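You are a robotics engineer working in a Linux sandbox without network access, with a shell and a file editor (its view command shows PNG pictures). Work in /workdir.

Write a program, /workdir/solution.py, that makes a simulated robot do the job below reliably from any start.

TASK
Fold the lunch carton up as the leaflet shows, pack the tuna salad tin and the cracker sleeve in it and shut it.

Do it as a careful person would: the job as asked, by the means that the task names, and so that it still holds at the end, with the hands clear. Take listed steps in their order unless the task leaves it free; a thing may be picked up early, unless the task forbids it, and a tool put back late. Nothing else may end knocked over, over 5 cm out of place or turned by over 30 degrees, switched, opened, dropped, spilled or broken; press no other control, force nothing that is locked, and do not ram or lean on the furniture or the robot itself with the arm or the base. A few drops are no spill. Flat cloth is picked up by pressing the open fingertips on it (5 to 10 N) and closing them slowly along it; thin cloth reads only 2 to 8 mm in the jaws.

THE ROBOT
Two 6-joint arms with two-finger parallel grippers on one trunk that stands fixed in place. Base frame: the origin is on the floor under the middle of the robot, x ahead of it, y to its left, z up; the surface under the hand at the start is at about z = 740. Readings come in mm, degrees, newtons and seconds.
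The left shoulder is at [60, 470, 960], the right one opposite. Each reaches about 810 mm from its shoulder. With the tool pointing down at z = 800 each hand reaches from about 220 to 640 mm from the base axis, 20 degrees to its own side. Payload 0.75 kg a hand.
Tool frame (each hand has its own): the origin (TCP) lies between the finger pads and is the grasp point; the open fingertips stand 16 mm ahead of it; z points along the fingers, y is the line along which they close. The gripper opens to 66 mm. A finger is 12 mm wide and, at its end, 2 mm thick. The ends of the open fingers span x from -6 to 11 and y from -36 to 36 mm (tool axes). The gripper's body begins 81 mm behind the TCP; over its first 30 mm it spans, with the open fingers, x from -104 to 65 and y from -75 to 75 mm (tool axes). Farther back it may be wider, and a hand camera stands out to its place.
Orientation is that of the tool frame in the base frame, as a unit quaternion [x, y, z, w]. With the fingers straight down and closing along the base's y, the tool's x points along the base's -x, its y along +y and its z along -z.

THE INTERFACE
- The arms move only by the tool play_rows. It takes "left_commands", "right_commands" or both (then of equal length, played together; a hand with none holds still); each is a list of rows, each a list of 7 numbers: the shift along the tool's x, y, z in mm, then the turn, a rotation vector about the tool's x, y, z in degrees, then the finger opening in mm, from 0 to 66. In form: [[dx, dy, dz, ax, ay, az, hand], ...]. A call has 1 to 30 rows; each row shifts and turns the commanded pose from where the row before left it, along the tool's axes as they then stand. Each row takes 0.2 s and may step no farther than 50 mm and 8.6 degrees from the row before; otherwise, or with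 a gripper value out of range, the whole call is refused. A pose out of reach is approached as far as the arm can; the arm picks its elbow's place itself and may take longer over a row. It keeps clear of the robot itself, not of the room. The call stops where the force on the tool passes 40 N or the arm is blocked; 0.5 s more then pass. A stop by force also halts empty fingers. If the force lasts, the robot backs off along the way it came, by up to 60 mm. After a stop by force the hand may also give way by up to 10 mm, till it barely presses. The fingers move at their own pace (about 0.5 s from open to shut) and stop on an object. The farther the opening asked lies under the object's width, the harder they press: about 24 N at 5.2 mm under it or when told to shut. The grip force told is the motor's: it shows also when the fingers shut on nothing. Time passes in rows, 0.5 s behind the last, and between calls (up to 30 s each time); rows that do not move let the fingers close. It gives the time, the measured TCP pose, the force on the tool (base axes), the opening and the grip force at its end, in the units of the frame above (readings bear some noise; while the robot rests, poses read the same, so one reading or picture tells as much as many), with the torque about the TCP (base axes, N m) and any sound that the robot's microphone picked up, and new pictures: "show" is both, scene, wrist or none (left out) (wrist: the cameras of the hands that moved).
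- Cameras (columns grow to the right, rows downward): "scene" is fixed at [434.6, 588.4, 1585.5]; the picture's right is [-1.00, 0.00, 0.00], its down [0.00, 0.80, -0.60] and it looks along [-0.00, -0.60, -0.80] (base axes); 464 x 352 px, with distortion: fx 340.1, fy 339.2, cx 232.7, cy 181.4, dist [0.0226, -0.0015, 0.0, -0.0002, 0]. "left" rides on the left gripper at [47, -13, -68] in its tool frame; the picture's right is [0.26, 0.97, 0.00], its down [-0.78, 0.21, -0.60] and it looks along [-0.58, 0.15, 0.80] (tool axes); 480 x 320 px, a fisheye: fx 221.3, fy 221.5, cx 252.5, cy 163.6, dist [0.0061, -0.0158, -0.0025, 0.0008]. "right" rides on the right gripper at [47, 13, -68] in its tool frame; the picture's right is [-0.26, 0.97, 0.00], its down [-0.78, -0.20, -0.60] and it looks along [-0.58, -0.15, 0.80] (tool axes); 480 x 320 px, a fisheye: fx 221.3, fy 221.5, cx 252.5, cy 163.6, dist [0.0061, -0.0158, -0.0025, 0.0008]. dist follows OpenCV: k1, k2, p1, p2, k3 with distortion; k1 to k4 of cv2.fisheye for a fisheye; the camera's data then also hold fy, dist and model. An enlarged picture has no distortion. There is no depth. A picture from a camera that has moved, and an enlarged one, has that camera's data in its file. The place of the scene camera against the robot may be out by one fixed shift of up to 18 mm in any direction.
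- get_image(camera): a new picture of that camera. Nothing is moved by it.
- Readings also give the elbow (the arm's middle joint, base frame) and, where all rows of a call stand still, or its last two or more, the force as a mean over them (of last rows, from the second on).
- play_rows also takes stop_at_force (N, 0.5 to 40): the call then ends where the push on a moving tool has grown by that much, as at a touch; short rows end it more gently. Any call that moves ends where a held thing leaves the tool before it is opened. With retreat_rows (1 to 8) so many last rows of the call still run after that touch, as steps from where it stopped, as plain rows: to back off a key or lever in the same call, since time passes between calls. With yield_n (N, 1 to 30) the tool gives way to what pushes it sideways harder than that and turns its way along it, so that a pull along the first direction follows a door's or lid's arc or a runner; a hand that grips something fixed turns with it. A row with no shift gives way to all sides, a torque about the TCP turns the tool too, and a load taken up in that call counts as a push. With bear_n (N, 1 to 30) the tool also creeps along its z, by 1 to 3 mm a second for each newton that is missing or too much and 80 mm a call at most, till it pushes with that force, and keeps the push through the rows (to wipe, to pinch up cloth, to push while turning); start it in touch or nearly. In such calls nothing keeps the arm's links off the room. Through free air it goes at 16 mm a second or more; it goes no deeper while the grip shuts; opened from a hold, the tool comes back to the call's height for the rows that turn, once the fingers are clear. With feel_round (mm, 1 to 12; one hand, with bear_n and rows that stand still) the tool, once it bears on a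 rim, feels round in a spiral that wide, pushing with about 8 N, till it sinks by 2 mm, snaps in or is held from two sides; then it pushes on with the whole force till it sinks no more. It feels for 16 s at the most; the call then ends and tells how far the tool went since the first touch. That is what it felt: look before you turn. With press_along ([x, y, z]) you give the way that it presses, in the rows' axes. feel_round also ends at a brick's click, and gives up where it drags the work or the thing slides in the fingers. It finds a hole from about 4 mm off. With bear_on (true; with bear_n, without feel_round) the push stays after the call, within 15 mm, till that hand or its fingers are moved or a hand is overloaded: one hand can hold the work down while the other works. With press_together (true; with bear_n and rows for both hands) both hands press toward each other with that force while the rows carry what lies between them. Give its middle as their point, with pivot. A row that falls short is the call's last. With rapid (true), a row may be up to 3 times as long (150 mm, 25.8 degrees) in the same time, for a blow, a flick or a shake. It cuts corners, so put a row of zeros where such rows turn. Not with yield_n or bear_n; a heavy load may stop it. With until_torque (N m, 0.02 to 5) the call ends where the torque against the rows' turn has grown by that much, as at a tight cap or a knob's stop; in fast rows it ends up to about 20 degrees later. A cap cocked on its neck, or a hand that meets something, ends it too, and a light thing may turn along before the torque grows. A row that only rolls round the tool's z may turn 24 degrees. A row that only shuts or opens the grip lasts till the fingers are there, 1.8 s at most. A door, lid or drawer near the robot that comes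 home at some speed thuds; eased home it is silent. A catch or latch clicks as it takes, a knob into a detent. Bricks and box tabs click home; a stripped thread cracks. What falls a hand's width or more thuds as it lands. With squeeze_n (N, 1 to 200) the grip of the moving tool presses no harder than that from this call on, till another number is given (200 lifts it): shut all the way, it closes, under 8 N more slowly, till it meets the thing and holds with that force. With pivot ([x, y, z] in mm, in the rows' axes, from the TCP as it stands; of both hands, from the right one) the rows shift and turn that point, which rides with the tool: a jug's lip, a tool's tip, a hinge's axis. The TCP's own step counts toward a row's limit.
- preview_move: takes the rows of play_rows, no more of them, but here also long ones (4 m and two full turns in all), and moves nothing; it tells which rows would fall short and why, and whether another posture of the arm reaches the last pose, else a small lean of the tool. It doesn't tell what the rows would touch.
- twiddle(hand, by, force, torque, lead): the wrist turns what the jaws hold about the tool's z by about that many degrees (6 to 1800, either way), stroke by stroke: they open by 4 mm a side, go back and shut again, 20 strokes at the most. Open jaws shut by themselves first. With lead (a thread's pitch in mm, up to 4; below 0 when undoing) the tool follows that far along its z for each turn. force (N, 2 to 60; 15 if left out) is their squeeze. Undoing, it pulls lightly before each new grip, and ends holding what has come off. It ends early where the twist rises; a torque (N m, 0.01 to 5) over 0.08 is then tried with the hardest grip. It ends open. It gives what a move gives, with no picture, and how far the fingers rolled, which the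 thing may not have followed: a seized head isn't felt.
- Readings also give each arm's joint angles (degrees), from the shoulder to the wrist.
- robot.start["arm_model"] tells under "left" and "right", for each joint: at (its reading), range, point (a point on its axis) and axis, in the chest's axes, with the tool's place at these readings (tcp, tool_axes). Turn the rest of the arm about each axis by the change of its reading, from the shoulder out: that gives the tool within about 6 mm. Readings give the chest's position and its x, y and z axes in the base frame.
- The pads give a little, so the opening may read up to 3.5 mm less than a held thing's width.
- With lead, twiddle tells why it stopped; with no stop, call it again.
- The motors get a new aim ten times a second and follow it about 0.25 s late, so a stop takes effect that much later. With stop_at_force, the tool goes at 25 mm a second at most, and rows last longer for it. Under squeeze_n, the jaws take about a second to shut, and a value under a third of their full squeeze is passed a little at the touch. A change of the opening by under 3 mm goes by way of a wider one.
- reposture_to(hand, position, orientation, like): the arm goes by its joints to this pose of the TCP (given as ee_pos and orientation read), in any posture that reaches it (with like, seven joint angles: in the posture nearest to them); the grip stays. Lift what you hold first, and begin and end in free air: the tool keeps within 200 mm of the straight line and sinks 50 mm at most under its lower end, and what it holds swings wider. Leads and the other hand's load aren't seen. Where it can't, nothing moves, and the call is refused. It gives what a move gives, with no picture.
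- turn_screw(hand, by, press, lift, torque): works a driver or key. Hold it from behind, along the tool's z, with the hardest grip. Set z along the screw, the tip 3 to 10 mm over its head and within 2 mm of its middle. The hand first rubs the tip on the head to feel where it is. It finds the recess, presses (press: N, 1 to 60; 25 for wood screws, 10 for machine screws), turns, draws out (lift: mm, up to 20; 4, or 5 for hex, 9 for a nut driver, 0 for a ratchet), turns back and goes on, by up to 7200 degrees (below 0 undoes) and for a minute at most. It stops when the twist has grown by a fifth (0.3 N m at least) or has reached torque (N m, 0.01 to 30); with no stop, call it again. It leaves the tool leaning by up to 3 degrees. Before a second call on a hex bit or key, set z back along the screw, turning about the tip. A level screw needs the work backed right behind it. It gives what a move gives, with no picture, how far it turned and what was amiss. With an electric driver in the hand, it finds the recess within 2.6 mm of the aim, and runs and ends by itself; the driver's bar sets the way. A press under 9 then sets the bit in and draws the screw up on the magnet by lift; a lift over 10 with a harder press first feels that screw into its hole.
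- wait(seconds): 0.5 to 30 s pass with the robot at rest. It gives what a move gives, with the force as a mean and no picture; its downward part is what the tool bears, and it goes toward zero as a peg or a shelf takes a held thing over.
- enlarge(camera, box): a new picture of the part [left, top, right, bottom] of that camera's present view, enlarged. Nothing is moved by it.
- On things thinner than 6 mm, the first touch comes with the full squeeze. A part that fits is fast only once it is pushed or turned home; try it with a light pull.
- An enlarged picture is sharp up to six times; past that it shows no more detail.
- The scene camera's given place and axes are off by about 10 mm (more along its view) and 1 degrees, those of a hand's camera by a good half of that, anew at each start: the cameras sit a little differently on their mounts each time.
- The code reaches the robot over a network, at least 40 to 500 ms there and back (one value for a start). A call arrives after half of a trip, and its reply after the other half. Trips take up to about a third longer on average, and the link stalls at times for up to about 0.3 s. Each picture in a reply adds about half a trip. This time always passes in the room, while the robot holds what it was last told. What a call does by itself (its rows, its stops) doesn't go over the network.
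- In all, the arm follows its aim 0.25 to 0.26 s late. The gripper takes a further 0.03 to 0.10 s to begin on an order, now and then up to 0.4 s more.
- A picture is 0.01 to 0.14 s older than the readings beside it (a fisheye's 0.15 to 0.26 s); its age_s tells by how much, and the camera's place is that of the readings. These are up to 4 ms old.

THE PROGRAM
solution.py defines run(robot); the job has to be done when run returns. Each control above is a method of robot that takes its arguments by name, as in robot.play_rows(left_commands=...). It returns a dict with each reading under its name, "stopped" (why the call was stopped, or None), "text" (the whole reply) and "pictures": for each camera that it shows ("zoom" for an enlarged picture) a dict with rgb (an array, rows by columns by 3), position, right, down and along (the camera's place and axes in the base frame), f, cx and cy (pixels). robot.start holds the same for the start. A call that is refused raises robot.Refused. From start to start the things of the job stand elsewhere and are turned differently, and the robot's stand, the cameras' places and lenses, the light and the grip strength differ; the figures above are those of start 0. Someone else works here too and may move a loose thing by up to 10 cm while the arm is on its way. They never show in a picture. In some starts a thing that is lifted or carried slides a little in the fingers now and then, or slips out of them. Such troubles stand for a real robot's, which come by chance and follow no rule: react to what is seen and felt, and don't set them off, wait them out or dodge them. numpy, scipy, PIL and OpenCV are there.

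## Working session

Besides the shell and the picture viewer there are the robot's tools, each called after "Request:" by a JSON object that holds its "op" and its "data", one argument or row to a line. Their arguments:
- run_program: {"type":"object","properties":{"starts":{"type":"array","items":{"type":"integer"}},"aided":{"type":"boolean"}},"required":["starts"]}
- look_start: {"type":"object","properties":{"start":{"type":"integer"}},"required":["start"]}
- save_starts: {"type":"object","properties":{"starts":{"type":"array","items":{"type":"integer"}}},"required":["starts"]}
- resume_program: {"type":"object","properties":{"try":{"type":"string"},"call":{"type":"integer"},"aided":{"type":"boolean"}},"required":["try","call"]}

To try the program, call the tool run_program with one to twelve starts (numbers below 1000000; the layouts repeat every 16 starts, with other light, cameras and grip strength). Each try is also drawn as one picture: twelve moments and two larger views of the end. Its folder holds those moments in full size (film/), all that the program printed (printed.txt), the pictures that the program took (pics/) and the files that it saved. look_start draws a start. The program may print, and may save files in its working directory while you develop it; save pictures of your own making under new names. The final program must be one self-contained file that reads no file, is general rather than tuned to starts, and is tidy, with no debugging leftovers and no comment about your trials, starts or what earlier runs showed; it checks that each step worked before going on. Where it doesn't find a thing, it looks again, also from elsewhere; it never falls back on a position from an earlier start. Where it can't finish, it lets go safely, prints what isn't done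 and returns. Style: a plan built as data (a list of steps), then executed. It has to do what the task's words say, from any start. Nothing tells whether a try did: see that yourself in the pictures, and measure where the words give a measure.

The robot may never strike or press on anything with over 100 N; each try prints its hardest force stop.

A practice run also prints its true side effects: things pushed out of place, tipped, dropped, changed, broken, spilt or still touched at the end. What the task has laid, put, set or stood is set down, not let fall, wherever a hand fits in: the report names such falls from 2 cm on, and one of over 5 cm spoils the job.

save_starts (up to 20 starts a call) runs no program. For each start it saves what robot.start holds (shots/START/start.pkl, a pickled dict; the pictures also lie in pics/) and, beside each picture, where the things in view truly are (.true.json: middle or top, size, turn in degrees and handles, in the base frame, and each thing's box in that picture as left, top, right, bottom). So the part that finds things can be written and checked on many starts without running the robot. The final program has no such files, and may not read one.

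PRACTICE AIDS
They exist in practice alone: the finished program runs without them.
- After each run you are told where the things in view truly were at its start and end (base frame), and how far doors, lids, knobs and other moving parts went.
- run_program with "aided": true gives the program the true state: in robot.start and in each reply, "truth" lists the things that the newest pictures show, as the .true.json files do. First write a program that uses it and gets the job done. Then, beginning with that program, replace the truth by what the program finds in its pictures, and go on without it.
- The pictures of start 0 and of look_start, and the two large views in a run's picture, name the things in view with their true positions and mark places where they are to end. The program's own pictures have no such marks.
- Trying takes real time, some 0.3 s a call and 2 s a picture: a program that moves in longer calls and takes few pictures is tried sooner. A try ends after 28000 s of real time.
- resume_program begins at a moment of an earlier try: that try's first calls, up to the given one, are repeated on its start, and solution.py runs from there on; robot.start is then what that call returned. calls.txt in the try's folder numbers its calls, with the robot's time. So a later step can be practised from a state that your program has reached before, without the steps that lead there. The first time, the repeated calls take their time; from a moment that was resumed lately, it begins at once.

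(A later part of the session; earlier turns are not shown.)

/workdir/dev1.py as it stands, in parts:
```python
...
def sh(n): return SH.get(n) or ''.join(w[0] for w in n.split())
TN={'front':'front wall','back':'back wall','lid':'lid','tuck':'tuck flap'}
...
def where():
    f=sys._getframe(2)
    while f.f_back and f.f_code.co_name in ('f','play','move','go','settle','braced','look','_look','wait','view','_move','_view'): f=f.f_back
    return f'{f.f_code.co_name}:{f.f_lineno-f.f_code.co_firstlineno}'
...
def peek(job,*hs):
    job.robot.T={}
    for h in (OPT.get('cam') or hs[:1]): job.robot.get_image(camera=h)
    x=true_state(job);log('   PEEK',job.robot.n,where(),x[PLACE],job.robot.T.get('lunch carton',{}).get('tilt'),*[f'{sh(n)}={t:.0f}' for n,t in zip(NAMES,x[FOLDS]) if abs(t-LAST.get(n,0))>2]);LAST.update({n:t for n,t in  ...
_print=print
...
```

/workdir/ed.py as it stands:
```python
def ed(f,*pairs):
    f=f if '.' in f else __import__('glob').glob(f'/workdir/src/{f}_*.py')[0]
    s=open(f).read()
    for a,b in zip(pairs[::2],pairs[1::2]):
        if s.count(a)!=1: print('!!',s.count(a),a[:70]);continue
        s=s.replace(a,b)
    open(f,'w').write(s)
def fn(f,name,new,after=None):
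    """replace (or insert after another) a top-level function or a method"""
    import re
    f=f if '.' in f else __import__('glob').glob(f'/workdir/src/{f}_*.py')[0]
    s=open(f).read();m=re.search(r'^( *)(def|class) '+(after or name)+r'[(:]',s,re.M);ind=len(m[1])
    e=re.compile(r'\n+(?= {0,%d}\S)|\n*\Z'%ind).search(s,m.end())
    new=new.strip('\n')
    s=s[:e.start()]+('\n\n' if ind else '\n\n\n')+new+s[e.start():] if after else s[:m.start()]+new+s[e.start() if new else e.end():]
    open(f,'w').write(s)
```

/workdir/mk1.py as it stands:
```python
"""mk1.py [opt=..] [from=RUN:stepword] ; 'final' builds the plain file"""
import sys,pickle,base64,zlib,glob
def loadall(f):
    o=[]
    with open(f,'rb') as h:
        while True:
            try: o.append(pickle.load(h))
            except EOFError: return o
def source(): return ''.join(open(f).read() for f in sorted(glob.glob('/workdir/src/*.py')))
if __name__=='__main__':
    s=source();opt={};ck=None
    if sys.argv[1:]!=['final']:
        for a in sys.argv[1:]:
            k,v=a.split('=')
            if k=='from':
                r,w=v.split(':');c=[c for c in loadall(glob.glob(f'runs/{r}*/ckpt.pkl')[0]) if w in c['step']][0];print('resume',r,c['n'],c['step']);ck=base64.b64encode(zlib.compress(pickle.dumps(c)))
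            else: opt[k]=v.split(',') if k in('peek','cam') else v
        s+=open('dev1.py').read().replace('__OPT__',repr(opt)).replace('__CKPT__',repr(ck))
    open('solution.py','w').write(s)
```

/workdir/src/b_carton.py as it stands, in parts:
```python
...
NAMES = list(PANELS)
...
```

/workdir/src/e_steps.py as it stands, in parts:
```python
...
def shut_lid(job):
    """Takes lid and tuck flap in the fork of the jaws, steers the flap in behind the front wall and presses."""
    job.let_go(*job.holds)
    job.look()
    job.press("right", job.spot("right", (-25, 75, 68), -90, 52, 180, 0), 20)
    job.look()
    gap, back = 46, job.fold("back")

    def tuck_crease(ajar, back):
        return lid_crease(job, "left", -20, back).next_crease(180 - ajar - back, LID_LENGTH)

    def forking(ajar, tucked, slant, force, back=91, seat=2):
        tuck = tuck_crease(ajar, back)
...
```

```bash
cd /workdir
python3 - <<'E'
from ed import *
ed('e','(-25, 75, 68), -90, 52, 180, 0), 20)','(-20, 79.5, 66), -90, 40, 90, 0), 20)')
ed('dev1.py',"job.robot.T.get('lunch carton',{}).get('tilt'),*[f'{sh(n)}={t:.0f}'","job.robot.T.get('lunch carton',{}).get('tilt'),*[f'z{sh(n)}={job.robot.T[\"lunch carton \"+TN[n]][\"centre\"][2]-740:.0f}' for n in NAMES if n[-5:] in('inner','outer') and 'raise_side' in where() and 'lunch carton '+TN[n] in job.robot.T],*[f'{sh(n)}={t:.0f}'")
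E
python3 dry1.py 382,10,0,10 | grep " 20 "; python3 mk1.py override=1 peek=raise_side:14,raise_side:15,shut_lid:28,shut_lid:30 split=shut_lid:28 cam=left,right
```

```text
WRIST 20 press:3 right err 0.2 11/61/-49 -124/-38/-3 -110/-30/-16
WRIST 20 withdraw:6 right err 0.1 -126/-39/-2 14/60/-63
CLOSE 20 shut_lid:28 | l r/tuck 0
CLOSE 20 let_go:9 | hands   12
CLOSE 20 shut_lid:30 | l r/tuck 0
CLOSE 20 shut_lid:32 | l r/tuck 0
CLOSE 20 shut_lid:33 | l r/tuck 0
CLOSE 20 withdraw:6 | l f/tuck 0
```

```bash
cd /workdir; sed -i 's/-90, 40, 90, 0), 20)/-90, 44, -90, 0), 20)/' src/e_steps.py; python3 dry1.py 382,10,0,10 | grep " 20 "; python3 mk1.py override=1 peek=raise_side:14,raise_side:15,shut_lid:28,shut_lid:30 split=shut_lid:28 cam=left,right
```

```text
CLOSE 20 shut_lid:28 | l r/tuck 0
CLOSE 20 let_go:9 | hands   18
CLOSE 20 shut_lid:30 | l r/tuck 0
CLOSE 20 shut_lid:32 | l r/tuck 0
CLOSE 20 shut_lid:33 | l r/tuck 0
CLOSE 20 withdraw:6 | l f/tuck 0
```

Request:
{"op": "run_program", "data": {
  "starts": [0,4,9,3],
  "aided": true
}}

```text
start 0: the program ran to its end; ended at 819 s after 463 calls; force stops 1, the hardest at 40 N; side effects: none; picture: runs/078_start0/film.png
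truly, at the start (base frame, mm): lunch carton middle [382.0, -1.0, 741.0], turned -92.0 degrees; tuna salad tin middle [433.0, 342.0, 749.0], turned -69.0 degrees; lunch carton inside top [386.0, -1.0, 743.0], turned -92.0 degrees; cracker sleeve middle [360.0, -313.0, 749.0], turned -81.0 degrees; lunch carton left front ear middle [306.0, 102.0, 741.0], turned to -0.0 degrees (shut 90.0, open 0.0); lunch carton left outer wall middle [386.0, 114.0, 741.0], turned to -0.0 degrees (shut 90.0, open 0.0); lunch carton left wall top middle [387.0, 148.0, 741.0], turned to -0.0 degrees (shut 90.0, open 0.0); lunch carton left inner wall middle [388.0, 182.0, 741.0], turned to -0.0 degrees (shut 90.0, open 0.0); lunch carton right wall top middle [377.0, -151.0, 741.0], turned to -0.0 degrees (shut 90.0, open 0.0); lunch carton right front ear middle [300.0, -100.0, 741.0], turned to -0.0 degrees (shut 90.0, open 0.0); lunch carton right inner wall middle [376.0, -185.0, 741.0], turned to -0.0 degrees (shut 90.0, open 0.0); lunch carton right outer wall middle [378.0, -116.0, 741.0], turned to -0.0 degrees (shut 90.0, open 0.0); lunch carton front wall middle [302.0, 1.0, 741.0], turned to 0.0 degrees (shut 90.0, open 0.0); lunch carton left back ear middle [464.0, 97.0, 741.0], turned to 0.0 degrees (shut 90.0, open 0.0); lunch carton right back ear middle [458.0, -105.0, 741.0], turned to 0.0 degrees (shut 90.0, open 0.0); lunch carton back wall middle [463.0, -4.0, 741.0], turned to -0.0 degrees (shut 90.0, open 0.0)
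truly, at the end (base frame, mm): lunch carton middle [412.0, 0.0, 741.0], turned -86.0 degrees; tuna salad tin middle [433.0, 342.0, 749.0], turned -69.0 degrees; lunch carton inside top [416.0, 1.0, 743.0], turned -86.0 degrees; cracker sleeve middle [360.0, -313.0, 749.0], turned -81.0 degrees; lunch carton right lid wing middle [475.0, -90.0, 851.0], turned to 0.6 degrees (shut 90.0, open 0.0); lunch carton left lid wing middle [461.0, 99.0, 851.0], turned to -1.1 degrees (shut 90.0, open 0.0); lunch carton tuck flap middle [471.0, 5.0, 927.0], turned to 0.5 degrees (shut 90.0, open 0.0); lunch carton left inner wall middle [406.0, 93.0, 804.0], turned to 60.0 degrees (shut 90.0, open 0.0); lunch carton left wall top middle [403.0, 123.0, 793.0], turned to 55.5 degrees (shut 90.0, open 0.0); lunch carton lid middle [468.0, 5.0, 852.0], turned to 1.0 degrees (shut 90.0, open 0.0); lunch carton right back ear middle [450.0, -84.0, 773.0], turned to 70.0 degrees (shut 90.0, open 0.0); lunch carton right front ear middle [389.0, -80.0, 773.0], turned to 94.6 degrees (shut 90.0, open 0.0); lunch carton left front ear middle [377.0, 78.0, 773.0], turned to 89.6 degrees (shut 90.0, open 0.0); lunch carton left outer wall middle [405.0, 104.0, 766.0], turned to 49.7 degrees (shut 90.0, open 0.0); lunch carton left back ear middle [436.0, 85.0, 773.0], turned to 82.7 degrees (shut 90.0, open 0.0); lunch carton right outer wall middle [421.0, -114.0, 742.0], turned to 0.2 degrees (shut 90.0, open 0.0)
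truly, parts that move: lunch carton left front ear turns from 90 (shut) to 0 (open) degrees: -0 at the start, -25.4 to 172 on the way, 89.6 at the end; lunch carton left outer wall turns from 90 (shut) to 0 (open) degrees: -0 at the start, -0 to 90.6 on the way, 49.7 at the end; lunch carton left wall top turns from 90 (shut) to 0 (open) degrees: -0 at the start, -0 to 98.3 on the way, 55.5 at the end; lunch carton left inner wall turns from 90 (shut) to 0 (open) degrees: -0 at the start, -0 to 115.5 on the way, 60 at the end; lunch carton right wall top turns from 90 (shut) to 0 (open) degrees: -0 at the start, -0.1 to 2.5 on the way, 0.9 at the end; lunch carton right front ear turns from 90 (shut) to 0 (open) degrees: -0 at the start, -25.4 to 172 on the way, 94.6 at the end; lunch carton right inner wall turns from 90 (shut) to 0 (open) degrees: -0 at the start, -0.1 to 0.9 on the way, 0.7 at the end; lunch carton right outer wall turns from 90 (shut) to 0 (open) degrees: -0 at the start, -0.2 to 6.3 on the way, 0.2 at the end

start 4: the program ran to its end; ended at 457 s after 215 calls; force stops 0; side effects: none; picture: runs/078_start4/film.png
truly, at the start (base frame, mm): lunch carton middle [354.0, -33.0, 741.0], turned -53.0 degrees; tuna salad tin middle [357.0, 306.0, 749.0], turned -102.0 degrees; lunch carton inside top [357.0, -31.0, 743.0], turned -53.0 degrees; cracker sleeve middle [389.0, -297.0, 749.0], turned -64.0 degrees; lunch carton left lid wing middle [424.0, 138.0, 741.0], turned to 0.0 degrees (shut 90.0, open 0.0); lunch carton left back ear middle [356.0, 95.0, 741.0], turned to 0.0 degrees (shut 90.0, open 0.0); lunch carton left wall top middle [264.0, 86.0, 741.0], turned to -0.0 degrees (shut 90.0, open 0.0); lunch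 carton left inner wall middle [244.0, 114.0, 741.0], turned to -0.0 degrees (shut 90.0, open 0.0); lunch carton left outer wall middle [285.0, 59.0, 741.0], turned to -0.0 degrees (shut 90.0, open 0.0); lunch carton right front ear middle [352.0, -162.0, 741.0], turned to -0.0 degrees (shut 90.0, open 0.0); lunch carton lid middle [482.0, 63.0, 741.0], turned to -0.0 degrees (shut 90.0, open 0.0); lunch carton back wall middle [419.0, 15.0, 741.0], turned to -0.0 degrees (shut 90.0, open 0.0); lunch carton tuck flap middle [542.0, 108.0, 741.0], turned to -0.0 degrees (shut 90.0, open 0.0); lunch carton right wall top middle [444.0, -153.0, 741.0], turned to -0.0 degrees (shut 90.0, open 0.0); lunch carton right outer wall middle [423.0, -125.0, 741.0], turned to -0.0 degrees (shut 90.0, open 0.0); lunch carton right inner wall middle [465.0, -180.0, 741.0], turned to -0.0 degrees (shut 90.0, open 0.0)
truly, at the end (base frame, mm): lunch carton middle [396.0, -110.0, 745.0], turned 169.0 degrees; tuna salad tin middle [357.0, 306.0, 749.0], turned -102.0 degrees; lunch carton inside top [396.0, -114.0, 747.0], turned 169.0 degrees; cracker sleeve middle [339.0, -326.0, 749.0], turned -104.0 degrees; lunch carton right front ear middle [311.0, -26.0, 768.0], turned to -19.9 degrees (shut 90.0, open 0.0); lunch carton right wall top middle [250.0, -80.0, 745.0], turned to 0.6 degrees (shut 90.0, open 0.0); lunch carton right outer wall middle [284.0, -87.0, 745.0], turned to -0.0 degrees (shut 90.0, open 0.0); lunch carton right inner wall middle [216.0, -73.0, 746.0], turned to 0.8 degrees (shut 90.0, open 0.0); lunch carton right back ear middle [282.0, -167.0, 749.0], turned to -6.6 degrees (shut 90.0, open 0.0); lunch carton front wall middle [408.0, -52.0, 771.0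], turned to 75.4 degrees (shut 90.0, open 0.0); lunch carton back wall middle [380.0, -189.0, 751.0], turned to 0.1 degrees (shut 90.0, open 0.0); lunch carton right lid wing middle [272.0, -246.0, 758.0], turned to 1.0 degrees (shut 90.0, open 0.0); lunch carton left front ear middle [508.0, -69.0, 769.0], turned to -9.7 degrees (shut 90.0, open 0.0); lunch carton lid middle [365.0, -266.0, 758.0], turned to 0.5 degrees (shut 90.0, open 0.0); lunch carton left outer wall middle [509.0, -132.0, 749.0], turned to 7.0 degrees (shut 90.0, open 0.0); lunch carton left back ear middle [480.0, -207.0, 755.0], turned to 9.6 degrees (shut 90.0, open 0.0)
truly, parts that move: lunch carton left lid wing turns from 90 (shut) to 0 (open) degrees: 0 at the start, 0 to 0.5 on the way, 0.3 at the end; lunch carton left back ear turns from 90 (shut) to 0 (open) degrees: 0 at the start, 0 to 24 on the way, 9.6 at the end; lunch carton left wall top turns from 90 (shut) to 0 (open) degrees: -0 at the start, -0 to 1.8 on the way, 1.8 at the end; lunch carton left inner wall turns from 90 (shut) to 0 (open) degrees: -0 at the start, -0 to 1.6 on the way, 1.6 at the end; lunch carton left outer wall turns from 90 (shut) to 0 (open) degrees: -0 at the start, -0.3 to 22.3 on the way, 7 at the end; lunch carton right front ear turns from 90 (shut) to 0 (open) degrees: -0 at the start, -43.4 to -0 on the way, -19.9 at the end; lunch carton lid turns from 90 (shut) to 0 (open) degrees: -0 at the start, -0 to 4.6 on the way, 0.5 at the end; lunch carton back wall turns from 90 (shut) to 0 (open) degrees: -0 at the start, -0.6 to 8.5 on the way, 0.1 at the end

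start 9: the program ran to its end; ended at 328 s after 199 calls; force stops 0; side effects: lunch carton right inner is still touched; picture: runs/078_start9/film.png
truly, at the start (base frame, mm): lunch carton middle [368.0, 89.0, 741.0], turned -124.0 degrees; tuna salad tin middle [379.0, 353.0, 749.0], turned -112.0 degrees; lunch carton inside top [372.0, 87.0, 743.0], turned -124.0 degrees; cracker sleeve middle [370.0, -192.0, 749.0], turned -124.0 degrees; lunch carton right back ear middle [378.0, -39.0, 741.0], turned to 0.0 degrees (shut 90.0, open 0.0); lunch carton right outer wall middle [305.0, -7.0, 741.0], turned to -0.0 degrees (shut 90.0, open 0.0); lunch carton right wall top middle [286.0, -36.0, 741.0], turned to -0.0 degrees (shut 90.0, open 0.0); lunch carton right inner wall middle [267.0, -64.0, 741.0], turned to -0.0 degrees (shut 90.0, open 0.0); lunch carton right lid wing middle [449.0, -78.0, 741.0], turned to 0.0 degrees (shut 90.0, open 0.0); lunch carton back wall middle [436.0, 44.0, 741.0], turned to -0.0 degrees (shut 90.0, open 0.0); lunch carton right front ear middle [247.0, 48.0, 741.0], turned to -0.0 degrees (shut 90.0, open 0.0); lunch carton left inner wall middle [470.0, 242.0, 741.0], turned to -0.0 degrees (shut 90.0, open 0.0); lunch carton lid middle [501.0, 1.0, 741.0], turned to -0.0 degrees (shut 90.0, open 0.0); lunch carton front wall middle [302.0, 133.0, 741.0], turned to 0.0 degrees (shut 90.0, open 0.0); lunch carton left wall top middle [451.0, 214.0, 741.0], turned to -0.0 degrees (shut 90.0, open 0.0); lunch carton left outer wall middle [432.0, 185.0, 741.0], turned to -0.0 degrees (shut 90.0, open 0.0)
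truly, at the end (base frame, mm): lunch carton middle [365.0, -51.0, 771.0], turned -173.0 degrees; tuna salad tin middle [379.0, 353.0, 749.0], turned -112.0 degrees; lunch carton inside top [366.0, -55.0, 772.0], turned -173.0 degrees; cracker sleeve middle [367.0, -232.0, 749.0], turned 171.0 degrees; lunch carton right front ear middle [270.0, -2.0, 827.0], turned to -19.0 degrees (shut 90.0, open 0.0); lunch carton right inner wall middle [192.0, -74.0, 828.0], turned to 0.9 degrees (shut 90.0, open 0.0); lunch carton right wall top middle [223.0, -70.0, 816.0], turned to 1.4 degrees (shut 90.0, open 0.0); lunch carton right outer wall middle [256.0, -65.0, 804.0], turned to 3.3 degrees (shut 90.0, open 0.0); lunch carton front wall middle [367.0, 4.0, 802.0], turned to 78.3 degrees (shut 90.0, open 0.0); lunch carton right back ear middle [277.0, -142.0, 792.0], turned to -11.6 degrees (shut 90.0, open 0.0); lunch carton back wall middle [374.0, -131.0, 768.0], turned to 0.3 degrees (shut 90.0, open 0.0); lunch carton right lid wing middle [294.0, -221.0, 793.0], turned to 0.6 degrees (shut 90.0, open 0.0); lunch carton left front ear middle [461.0, 23.0, 772.0], turned to -17.9 degrees (shut 90.0, open 0.0); lunch carton left outer wall middle [476.0, -37.0, 746.0], turned to 12.1 degrees (shut 90.0, open 0.0); lunch carton lid middle [384.0, -209.0, 767.0], turned to 0.8 degrees (shut 90.0, open 0.0); lunch carton left back ear middle [472.0, -117.0, 744.0], turned to 10.3 degrees (shut 90.0, open 0.0)
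truly, parts that move: lunch carton right back ear turns from 90 (shut) to 0 (open) degrees: 0 at the start, -18.2 to 0.9 on the way, -11.6 at the end; lunch carton right outer wall turns from 90 (shut) to 0 (open) degrees: -0 at the start, -0.8 to 4.8 on the way, 3.3 at the end; lunch carton right wall top turns from 90 (shut) to 0 (open) degrees: -0 at the start, -0 to 1.4 on the way, 1.4 at the end; lunch carton right inner wall turns from 90 (shut) to 0 (open) degrees: -0 at the start, -0 to 0.9 on the way, 0.9 at the end; lunch carton right lid wing turns from 90 (shut) to 0 (open) degrees: 0 at the start, 0 to 0.6 on the way, 0.6 at the end; lunch carton back wall turns from 90 (shut) to 0 (open) degrees: -0 at the start, -0.1 to 7 on the way, 0.3 at the end; lunch carton right front ear turns from 90 (shut) to 0 (open) degrees: -0 at the start, -37 to -0 on the way, -19 at the end; lunch carton left inner wall turns from 90 (shut) to 0 (open) degrees: -0 at the start, -0 to -0 on the way, -0 at the end

start 3: the program ran to its end; ended at 241 s after 144 calls; force stops 0; side effects: none; picture: runs/078_start3/film.png
truly, at the start (base frame, mm): lunch carton middle [340.0, 69.0, 741.0], turned -68.0 degrees; tuna salad tin middle [415.0, 351.0, 749.0], turned -63.0 degrees; lunch carton inside top [343.0, 70.0, 743.0], turned -68.0 degrees; cracker sleeve middle [293.0, -229.0, 749.0], turned -82.0 degrees; lunch carton left lid wing middle [451.0, 216.0, 741.0], turned to 0.0 degrees (shut 90.0, open 0.0); lunch carton left back ear middle [375.0, 192.0, 741.0], turned to 0.0 degrees (shut 90.0, open 0.0); lunch carton left inner wall middle [270.0, 239.0, 741.0], turned to -0.0 degrees (shut 90.0, open 0.0); lunch carton left wall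 top middle [283.0, 207.0, 741.0], turned to -0.0 degrees (shut 90.0, open 0.0); lunch carton left outer wall middle [296.0, 175.0, 741.0], turned to -0.0 degrees (shut 90.0, open 0.0); lunch carton lid middle [487.0, 129.0, 741.0], turned to -0.0 degrees (shut 90.0, open 0.0); lunch carton back wall middle [414.0, 99.0, 741.0], turned to -0.0 degrees (shut 90.0, open 0.0); lunch carton right front ear middle [305.0, -55.0, 741.0], turned to -0.0 degrees (shut 90.0, open 0.0); lunch carton tuck flap middle [557.0, 157.0, 741.0], turned to -0.0 degrees (shut 90.0, open 0.0); lunch carton front wall middle [265.0, 38.0, 741.0], turned to 0.0 degrees (shut 90.0, open 0.0); lunch carton right outer wall middle [383.0, -38.0, 741.0], turned to -0.0 degrees (shut 90.0, open 0.0); lunch carton right wall top middle [396.0, -70.0, 741.0], turned to -0.0 degrees (shut 90.0, open 0.0)
truly, at the end (base frame, mm): lunch carton middle [386.0, 34.0, 742.0], turned -88.0 degrees; tuna salad tin middle [415.0, 351.0, 749.0], turned -63.0 degrees; lunch carton inside top [390.0, 34.0, 743.0], turned -88.0 degrees; cracker sleeve middle [293.0, -229.0, 749.0], turned -82.0 degrees; lunch carton left wall top middle [380.0, 183.0, 742.0], turned to 0.8 degrees (shut 90.0, open 0.0); lunch carton left outer wall middle [382.0, 149.0, 742.0], turned to 0.3 degrees (shut 90.0, open 0.0); lunch carton right wall top middle [392.0, -116.0, 742.0], turned to 0.1 degrees (shut 90.0, open 0.0); lunch carton right outer wall middle [391.0, -81.0, 742.0], turned to 0.3 degrees (shut 90.0, open 0.0); lunch carton left inner wall middle [379.0, 217.0, 743.0], turned to -0.0 degrees (shut 90.0, open 0.0); lunch carton right inner wall middle [393.0, -150.0, 742.0], turned to -0.0 degrees (shut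 90.0, open 0.0); lunch carton left front ear middle [303.0, 132.0, 742.0], turned to 0.1 degrees (shut 90.0, open 0.0); lunch carton right front ear middle [311.0, -71.0, 742.0], turned to 0.0 degrees (shut 90.0, open 0.0); lunch carton left back ear middle [461.0, 138.0, 742.0], turned to 0.4 degrees (shut 90.0, open 0.0); lunch carton right back ear middle [469.0, -64.0, 742.0], turned to 0.0 degrees (shut 90.0, open 0.0); lunch carton front wall middle [306.0, 31.0, 742.0], turned to 0.1 degrees (shut 90.0, open 0.0); lunch carton back wall middle [467.0, 37.0, 742.0], turned to 0.1 degrees (shut 90.0, open 0.0)
truly, parts that move: lunch carton left lid wing turns from 90 (shut) to 0 (open) degrees: 0 at the start, 0 to 0 on the way, 0 at the end; lunch carton left back ear turns from 90 (shut) to 0 (open) degrees: 0 at the start, 0 to 0.4 on the way, 0.4 at the end; lunch carton left inner wall turns from 90 (shut) to 0 (open) degrees: -0 at the start, -0 to -0 on the way, -0 at the end; lunch carton left wall top turns from 90 (shut) to 0 (open) degrees: -0 at the start, -0 to 1.2 on the way, 0.8 at the end; lunch carton left outer wall turns from 90 (shut) to 0 (open) degrees: -0 at the start, -0.1 to 0.3 on the way, 0.3 at the end; lunch carton lid turns from 90 (shut) to 0 (open) degrees: -0 at the start, -0.1 to -0 on the way, -0.1 at the end; lunch carton back wall turns from 90 (shut) to 0 (open) degrees: -0 at the start, -0 to 0.1 on the way, 0.1 at the end; lunch carton right front ear turns from 90 (shut) to 0 (open) degrees: -0 at the start, -0 to -0 on the way, 0 at the end
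```

```bash
cd /workdir; for d in runs/078*; do echo $d; grep -E "PRINT|FAILED|DONE|PEEK.*raise|REFUSED" $d/log.txt | cut -c1-150; done
```

```text
runs/078_start0
PRINT Trying to fold the left front ear in: out of reach
   PEEK 293 raise_side:14 [401.6  14.1  10.1] 1 zlo=85 zli=85 zro=87 F=62
   PEEK 296 raise_side:15 [402.5  11.9  10. ] 2 zlo=82 zli=83 zro=87
PRINT Trying to roll the left inner wall in: the left outer crease stands at 50 degrees
PRINT Trying to roll the left inner wall in: the left outer crease stands at 50 degrees
PRINT Trying to roll the left inner wall in: stopped in row 7 (left hand): the force on the tool passed its limit at 40 N (the readings are from after
FAILED roll the left inner wall in
runs/078_start3
PRINT Trying to raise the front wall: out of reach
PRINT Trying to raise the front wall: out of reach
PRINT Trying to raise the front wall: out of reach
FAILED raise the front wall
runs/078_start4
PRINT Trying to raise the back wall: the back crease stands at -0 degrees
PRINT Trying to raise the back wall: stopped in row 26 (right hand): the arm was blocked (hand on something outside); the commanded pose is now the me
PRINT Trying to raise the back wall: the right hand did not get hold of the card
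FAILED raise the back wall
runs/078_start9
PRINT Trying to raise the back wall: stopped in row 24 (right hand): the arm was blocked; the commanded pose is now the measured one
PRINT Trying to raise the back wall: out of reach
PRINT Trying to raise the back wall: out of reach
FAILED raise the back wall
```

```bash
cd /workdir; grep -B1 -m1 "PRINT" runs/078_start0/log.txt | cut -c1-250;grep -A12 "STEP raise the front" runs/078_start3/log.txt | cut -c1-200 | head -6; for s in 4 9; do grep -A4 "STEP raise the back" runs/078_start$s/log.txt | cut -c1-200; grep -m1 -A17 "grip:3" runs/078_start$s/moves.txt | cut -c1-105; done
```

```text
   TEXT 187 fold_front_ear:13 ['left hand out of reach, approached as far as the arm can: row 8 (row 8']
PRINT Trying to fold the left front ear in: out of reach
STEP raise the front wall 103 181.8
   TEXT 105 press:5 ['right hand out of reach, approached as far as the arm can: row 6 (row ']
PRINT Trying to raise the front wall: out of reach
  LOOK 115 [382.1  31.8   2.4] err [0.2 0.1 0.1] ag 0.86 tilt 0 F=1 lfe=-1 rfe=-1 
  LOOK 122 [382.6  32.2   2.3] err [ 0.6  0.6 -0. ] ag 0.83 tilt 0 
   TEXT 126 scoop_front:21 ['right hand out of reach, approached as far as the arm can: row 2 (row ']
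STEP raise the back wall 137 279.2
  LOOK 147 [372.2   4.7  20. ] err [ 0.4  0.1 -0.1] ag 0.76 tilt 0 F=86 
  LOOK 174 [372.1   3.1  17.9] err [-0.   0.2 -0.2] ag 0.78 tilt 0 F=85 B=-0 lbe=1 rbe=0 
PRINT Trying to raise the back wall: the back crease stands at -0 degrees
  LOOK 182 [372.1   2.9  17.9] err [ 0.  -0.  -0.2] ag 0.79 tilt 0 F=85 B=-1 lbe=1 rbe=1 
138 grip:3 r at [-53.9 -95.6  94.3] miss [ 0.8  0.7 -1.4] F [-4.8 -3.   1.2] g 44.0 
139 grip:4 r at [-50.9 -35.9  44.7] miss [ 0.6 -0.9  0.4] F [-2.9 -3.9  3.2] g 44.0 
141 grip:6 r at [-51.1 -33.4  44.4] miss [ 0.4  1.6 -0. ] F [-3.6 -3.5  3. ] g 2.2 
142 hold_front:8 r at [-50.6 -34.4  44.5] miss [-0.2  0.6  0.1] F [-4.4 -1.9  2.2] g 2.2 
143 hold_front:12 r at [-49.2 -36.   45. ] miss [ 1.2 -1.   0.6] F [-5.5 -1.7  2.3] g 2.2 
148 raise_back:13 l at [228.   84.7  44.1] miss [-1.9  0.2  1.3] F [-4.5  4.9  3.6] g 65.5 
149 raise_back:15 r at [-79.8 -35.3  67. ] miss [-1.1 -0.3 -0.4] F [ 4.2  1.5 -5.4] g 2.2 
150 raise_back:16 l at [228.7  24.3  42.6] miss [-1.1 -0.3 -0.2] F [-3.5  4.6  4.1] g 65.5 
151 raise_back:17 r at [-49.9 -34.4  48.1] miss [ 2.2 -0.1  3.7] F [-6.7 -2.9  6. ] g 2.6 
152 let_go:5 r at [-49.9 -34.4  48.1] miss [ 2.3 -0.1  3.7] F [-5.  -2.6  7.6] g 2.6 
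153 let_go:6 r at [-50.3 -33.9  45.2] miss [1.8 0.4 0.7] F [-0.9 -1.   2. ] g 40.3 
154 let_go:7 r at [-53.4 -94.9  94.2] miss [ 0.8  0.8 -1.5] F [ 6.7  1.8 -2.6] g 40.3 
155 withdraw:6 r at [  -8.7 -135.4  189.2] miss [ 1.3 -0.4 -0.8] F [-8.4 -2.3 -0.8] g 65.9 
156 press:3 r at [   8.5 -133.4   15.4] miss [-1.5  2.6  1.4] F [-5.9 -0.8  2.7] g 0.0 
159 press:5 r at [  11.4 -137.     7.1] miss [ 1.4 -1.   2.1] F [-2.9 -2.  24.7] g 0.0 
162 raise_back:20 l at [12.3 12.2 49.5] miss [-0.7 -0.  -1. ] F [-3.2  7.3  3.3] g 65.5 
163 raise_back:21 l at [ 3.  15.  30.9] miss [-1.   2.8 -6. ] F [1.6 0.7 1.7] g 65.5 
166 raise_back:23 l at [103.7  24.5 196.6] miss [-2.6 -0.  -3.2] F [-3.3  4.2  1.8] g 65.5 
STEP raise the back wall 157 267.0
  LOOK 169 [370.7  40.8  19.3] err [ 0.  -0.5  0. ] ag 0.75 tilt 0 F=87 
   TEXT 171 raise_back:15 ['stopped in row 24 (right hand): the arm was blocked; the commanded pos']
PRINT Trying to raise the back wall: stopped in row 24 (right hand): the arm was blocked; the commanded pose is now the measured one
  LOOK 181 [361.6  34.8  22.1] err [ 13.6 105.9 106.3] ag 0.14 tilt 18 F=88 B=53(1) lbe=25(9) lo=0(12) lw=-0(12) rbe=40(-12) 
158 grip:3 r at [-51.3 -96.   93.6] miss [-0.7  0.3 -2.3] F [1.7 0.8 3.3] g 43.9 
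159 grip:4 r at [-50.7 -35.   43.1] miss [-1.1 -0.  -1.3] F [-1.9 -4.1  4.3] g 43.9 
163 grip:6 r at [-48.3 -35.1  44.4] miss [ 1.4 -0.1 -0. ] F [ 2.3  3.8 -0.6] g 2.3 
164 hold_front:8 r at [-48.9 -34.7  44.5] miss [1.5 0.3 0.1] F [ 3.7  4.1 -0.4] g 2.3 
165 hold_front:12 r at [-50.  -33.8  44.7] miss [0.4 1.2 0.3] F [-5.2 -1.   4.2] g 2.3 
170 raise_back:13 l at [226.8  83.6  44.3] miss [-3.1 -1.   1.6] F [-4.5  3.3  2.9] g 65.7 
174 back_off:3 l at [227.2  81.8  43. ] miss [-0.6 -0.9 -0.9] F [-4.9  3.1  3.7] g 65.7 
174 back_off:3 r at [-50.6 -20.5 105.2] miss [-1.7 -0.  -1.4] F [-1.  -0.1 -5. ] g 30.7 
175 back_off:6 l at [223.4 141.6  89.9] miss [ 0.4  0.1 -1.7] F [ 5.  -2.8 -4.9] g 65.7 
176 back_off:6 r at [-67.6 -81.2 146.1] miss [ 0.4 -0.5 -0.5] F [ 5.9  1.8 -4.9] g 30.6 
177 withdraw:6 l at [-10.5 134.6 190.9] miss [-0.5 -0.4  0.9] F [ 3.4 -6.1 -1.2] g 65.7 
177 withdraw:6 r at [  -9.9 -133.6  189.2] miss [ 0.1  1.4 -0.8] F [-9.  -5.3 -1.2] g 66.0 
182 grip:3 r at [-50.1 -96.   95.9] miss [0.3 0.3 0. ] F [ 6.  -0.8  2.3] g 43.9 
186 back_off:3 l at [-239.3   -8.8  190.5] miss [-0.2 -0.2 -0.1] F [ 3.5  4.  -1.8] g 65.7 
186 back_off:3 r at [-50.4 -70.4  76.7] miss [-0.7  0.2  0. ] F [ 3.  -0.1  0.8] g 43.9 
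187 back_off:6 l at [-255.8  -13.3  268.1] miss [-0.4 -0.5 -0.5] F [ 0.3 -1.  -3. ] g 65.7 
188 back_off:6 r at [ -50.6 -126.1  128.1] miss [ 0.1 -1.7 -3.3] F [-4.3  0.  -3.9] g 43.9 
193 grip:3 r at [-67.5 -97.1  93.4] miss [ 0.6 -0.9 -0.5] F [ 8.6 -2.1  0.2] g 43.9 
```

```bash
cd /workdir; grep -h "out of reach" runs/0[0-7]*/printed.txt | cut -c1-330 | tail -6; cat dry1.py | cut -c1-260; grep -m3 -E "press" runs/078_start3/moves.txt; grep -E "^18[5-9]" runs/078_start0/moves.txt
```

```text
  TEXT ["left hand out of reach, approached as far as the arm can: row 14 (row 14: the arm can't take that pose from this posture; short by 5.0 mm and 2.0 degrees)"]
  TEXT ["left hand out of reach, approached as far as the arm can: row 14 (row 14: the arm can't take that pose from this posture; short by 6.0 mm and 2.0 degrees)"]
  TEXT ["right hand out of reach, approached as far as the arm can: row 1 (row 1: the arm would meet the robot's body; short by 7.0 mm and 0.0 degrees)"]
  TEXT ["left hand out of reach, approached as far as the arm can: row 17 (row 17: the arm would meet the robot's body; short by 3.0 mm and 1.0 degrees)"]
  TEXT ["right hand out of reach, approached as far as the arm can: row 1 (row 1: the arm would meet the robot's body; short by 5.0 mm and 0.0 degrees)"]
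  TEXT ["right hand out of reach, approached as far as the arm can: row 14 (row 14: the arm can't take that pose from this posture; short by 1.0 mm and 12.0 degrees)"]
"""dry1.py x,y,yaw,middle"""
import sys,mk1
exec(compile(mk1.source(),'sol','exec'))
np.set_printoptions(precision=0,suppress=True,linewidth=200)
G={};exec(open('geo.py').read().replace("src/d_motion.py","d_motion_old.py"),G);worst={};c0=eval(sys.argv[1])
def where():
    f=sys._getframe(2)
    while f.f_code.co_name in ('play','move','mv','go','settle','braced','play_rows','audit','set'): f=f.f_back
    return f'{STEP} {f.f_code.co_name}:{f.f_lineno-f.f_code.co_firstlineno}'
def audit(s,hs):
    PP={}
    for h in HANDS:
        t,R=forward(h,job.aimed[h] if h in job.holds else s.q[h])[:2];PP[h]=G['parts'](h,Pose(t+R@FINGERTIP,R,s.g[h]))
    o=[('table',h,n,P[:,2].min()-740,22) for h in hs for n,P in PP[h].items() if n[0] not in 'tf']
    o+=[('stand',h,n,np.hypot(np.maximum(P[:,0]-150,0),np.maximum(P[:,2]-890,0)).min(),35) for h in hs for n,P in PP[h].items()]
    L,R=[np.vstack(list(PP[h].values()))[::7] for h in HANDS]
    o+=[('hands','','',G['cKDTree'](R).query(L,distance_upper_bound=30)[0].min(),20)]
    R,S=panel_frames(job.world.state[FOLDS],*carton_frame(job.world.state));w=where()
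    for h in hs:
        for n,P in PP[h].items():
            if n[0] in 'tf' and not FAST[0]: continue
            for j in range(len(NAMES)):
                L=(P[::3]-S[j])@R[j];o.append(('card',h,n[0].replace('t','f')+'/'+NAMES[j],np.hypot(G['DIST'][j][blank_cells(L)],np.maximum(abs(L[:,2]-1.45)-1.45,0)).min(),5))
    for *k,v,lim in o:
        k=(w,*k)
        if v<min(lim,worst.get(k,99)): worst[k]=v
class Fake:
    class Refused(Exception): pass
    def __init__(s):
        s.q={h:np.array([-52.5*SIGN[h],19.9,77.7,0,83.6,-52*SIGN[h]]) for h in HANDS};s.c={h:forward(h,s.q[h]-sag(h,s.q[h]))[:2] for h in HANDS};s.g={h:66 for h in HANDS};s.t=0;s.start=s.r()
    def r(s):
        d=dict(time=round(s.t),text='',stopped=None,pictures={})
        for h in HANDS:
            q=s.q[h].copy();t,R=forward(h,q)[:2];q[[0,3,5]]*=-SIGN[h]
            d.update({h+'_ee_pos':t,h+'_orientation':Rotation.from_matrix(R).as_quat(),h+'_finger_gap':max(s.g[h],50 if 'pack' in STEP else 2.4),h+'_contact_force':[0,0,0],h+'_joint angles':np.insert(q,2,0)})
        return d
    def set(s,h):
        q=inverse(h,*s.c[h],s.q[h][3])
        if q is None: print('UNREACH',where(),h,s.c[h][0]);return
        if abs(q-s.q[h]).max()>25: print('JUMP',where(),h,q,s.q[h])
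        s.q[h]=q+sag(h,q)
    def reposture_to(s,**k): return s.r()
    def wait(s,seconds): s.t+=seconds;return s.r()
    def play_rows(s,**k):
        hs=[h for h in HANDS if h+'_commands' in k];s.t+=.8
        for rs in zip(*[k[h+'_commands'] for h in hs]):
            for h,r in zip(hs,rs):
                t,R=s.c[h];s.c[h]=t+R@r[:3],R@turn(r[3:6],1);s.g[h]=r[6];s.set(h)
            s.t+=.2
            if not any(job.goal[h].push.any() for h in hs): audit(s,hs)
        for h in hs: s.q[h]=job.aimed[h]
        audit(s,hs);return s.r()
_m=Arms.move;FAST=[0]
def mv(s,paths,step=35,**k):
    FAST[0]=step>=25
    for h,ps in paths.items():
        Q=np.array([s.aimed[h]]+[s.solve(h,p) for p in ps]);e=max(np.linalg.norm(rotvec(forward(h,q)[1].T@p.axes)) for q,p in zip(Q[1:],ps))
        if e>2.5 or abs(np.diff(Q[:,3])).max()>(100 if FAST[0] else 40): print('WRIST',where(),h,'err %.1f'%e,' '.join('%.0f/%.0f/%.0f'%tuple(q[3:]) for q in Q[::len(Q)//5+1]))
        if np.linalg.norm(ps[-1].tip-s.goal[h].tip)<5 or h in s.holds or s.goal[h].push.any(): FAST[0]=0
    return _m(s,paths,step,**k)
Arms.move=mv
REST={'front':88,'back':85,'front ear':95,'back ear':69,'wing':95,'tuck':49}
def look(s,**ex):
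    for n,a in ex.items():
        k=n.replace('left ','').replace('right ','');s.world.state[FOLDS][NAMES.index(n)]=REST.get(k,90 if a>70 else a) if a>35 and 'shut' not in STEP else a
        if k=='inner':
            for e in('front','back'): s.world.state[FOLDS][NAMES.index(n.replace('inner',e+' ear'))]=90
Job.look=look;Job.view=lambda s,h:namedtuple('V','camera')(h)
def sv(s): s.move({hand: [Pose((330, 480 * SIGN[hand], 900), aim(0, 0), OPEN)] for hand in HANDS}, step=45);return Job.view(s,'scene')
Job.scene_view=sv;World.calibrate=lambda s,v:v
def loc(s,*a): x=s.state.copy();x[PLACE]=c0[:3];return x,1
World.locate=loc
def sight_item(job,item,hand,height,middle,reach): return np.array([*middle[:2],0]) if height>741 else np.array([433,342,-69] if item.blue else [360,c0[3]-280,-81.])
item_in_hand=lambda *a:np.zeros(3)
STEP='';f=Fake();job=Job(f);job.world.state[PLACE]=c0[:3]
for i,step in enumerate(PLAN):
    STEP=f'{i}'+'pack'*('pack' in step.name)
    try: carry_out(job,step)
    except Trouble as e: print('TROUBLE',step.name,e);job.back_off();look(job,**{n:np.mean(v) for n,v in (step.creases or {}).items()})
print('ok',f.t)
o={}
for k,v in worst.items(): o.setdefault(k[0],[]).append(f'{k[1]} {k[2][:1]} {k[3]} {v:.0f}')
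for k,v in o.items(): print('CLOSE',k,'|',', '.join(v).replace('card ',''))
104 press:3 r at [29.6  0.2 14.1] miss [-0.4  0.2  0.1] F [-8.9 -8.1  2.7] g 0.0 
116 press:3 r at [30.6  1.3 17.9] miss [0.6 1.3 3.9] F [-4.4 -4.   2.9] g 0.0 
118 press:5 r at [29.8  0.5  6.5] miss [-0.2  0.5  1.5] F [ 5.9  3.3 20.9] g 0.0 
```

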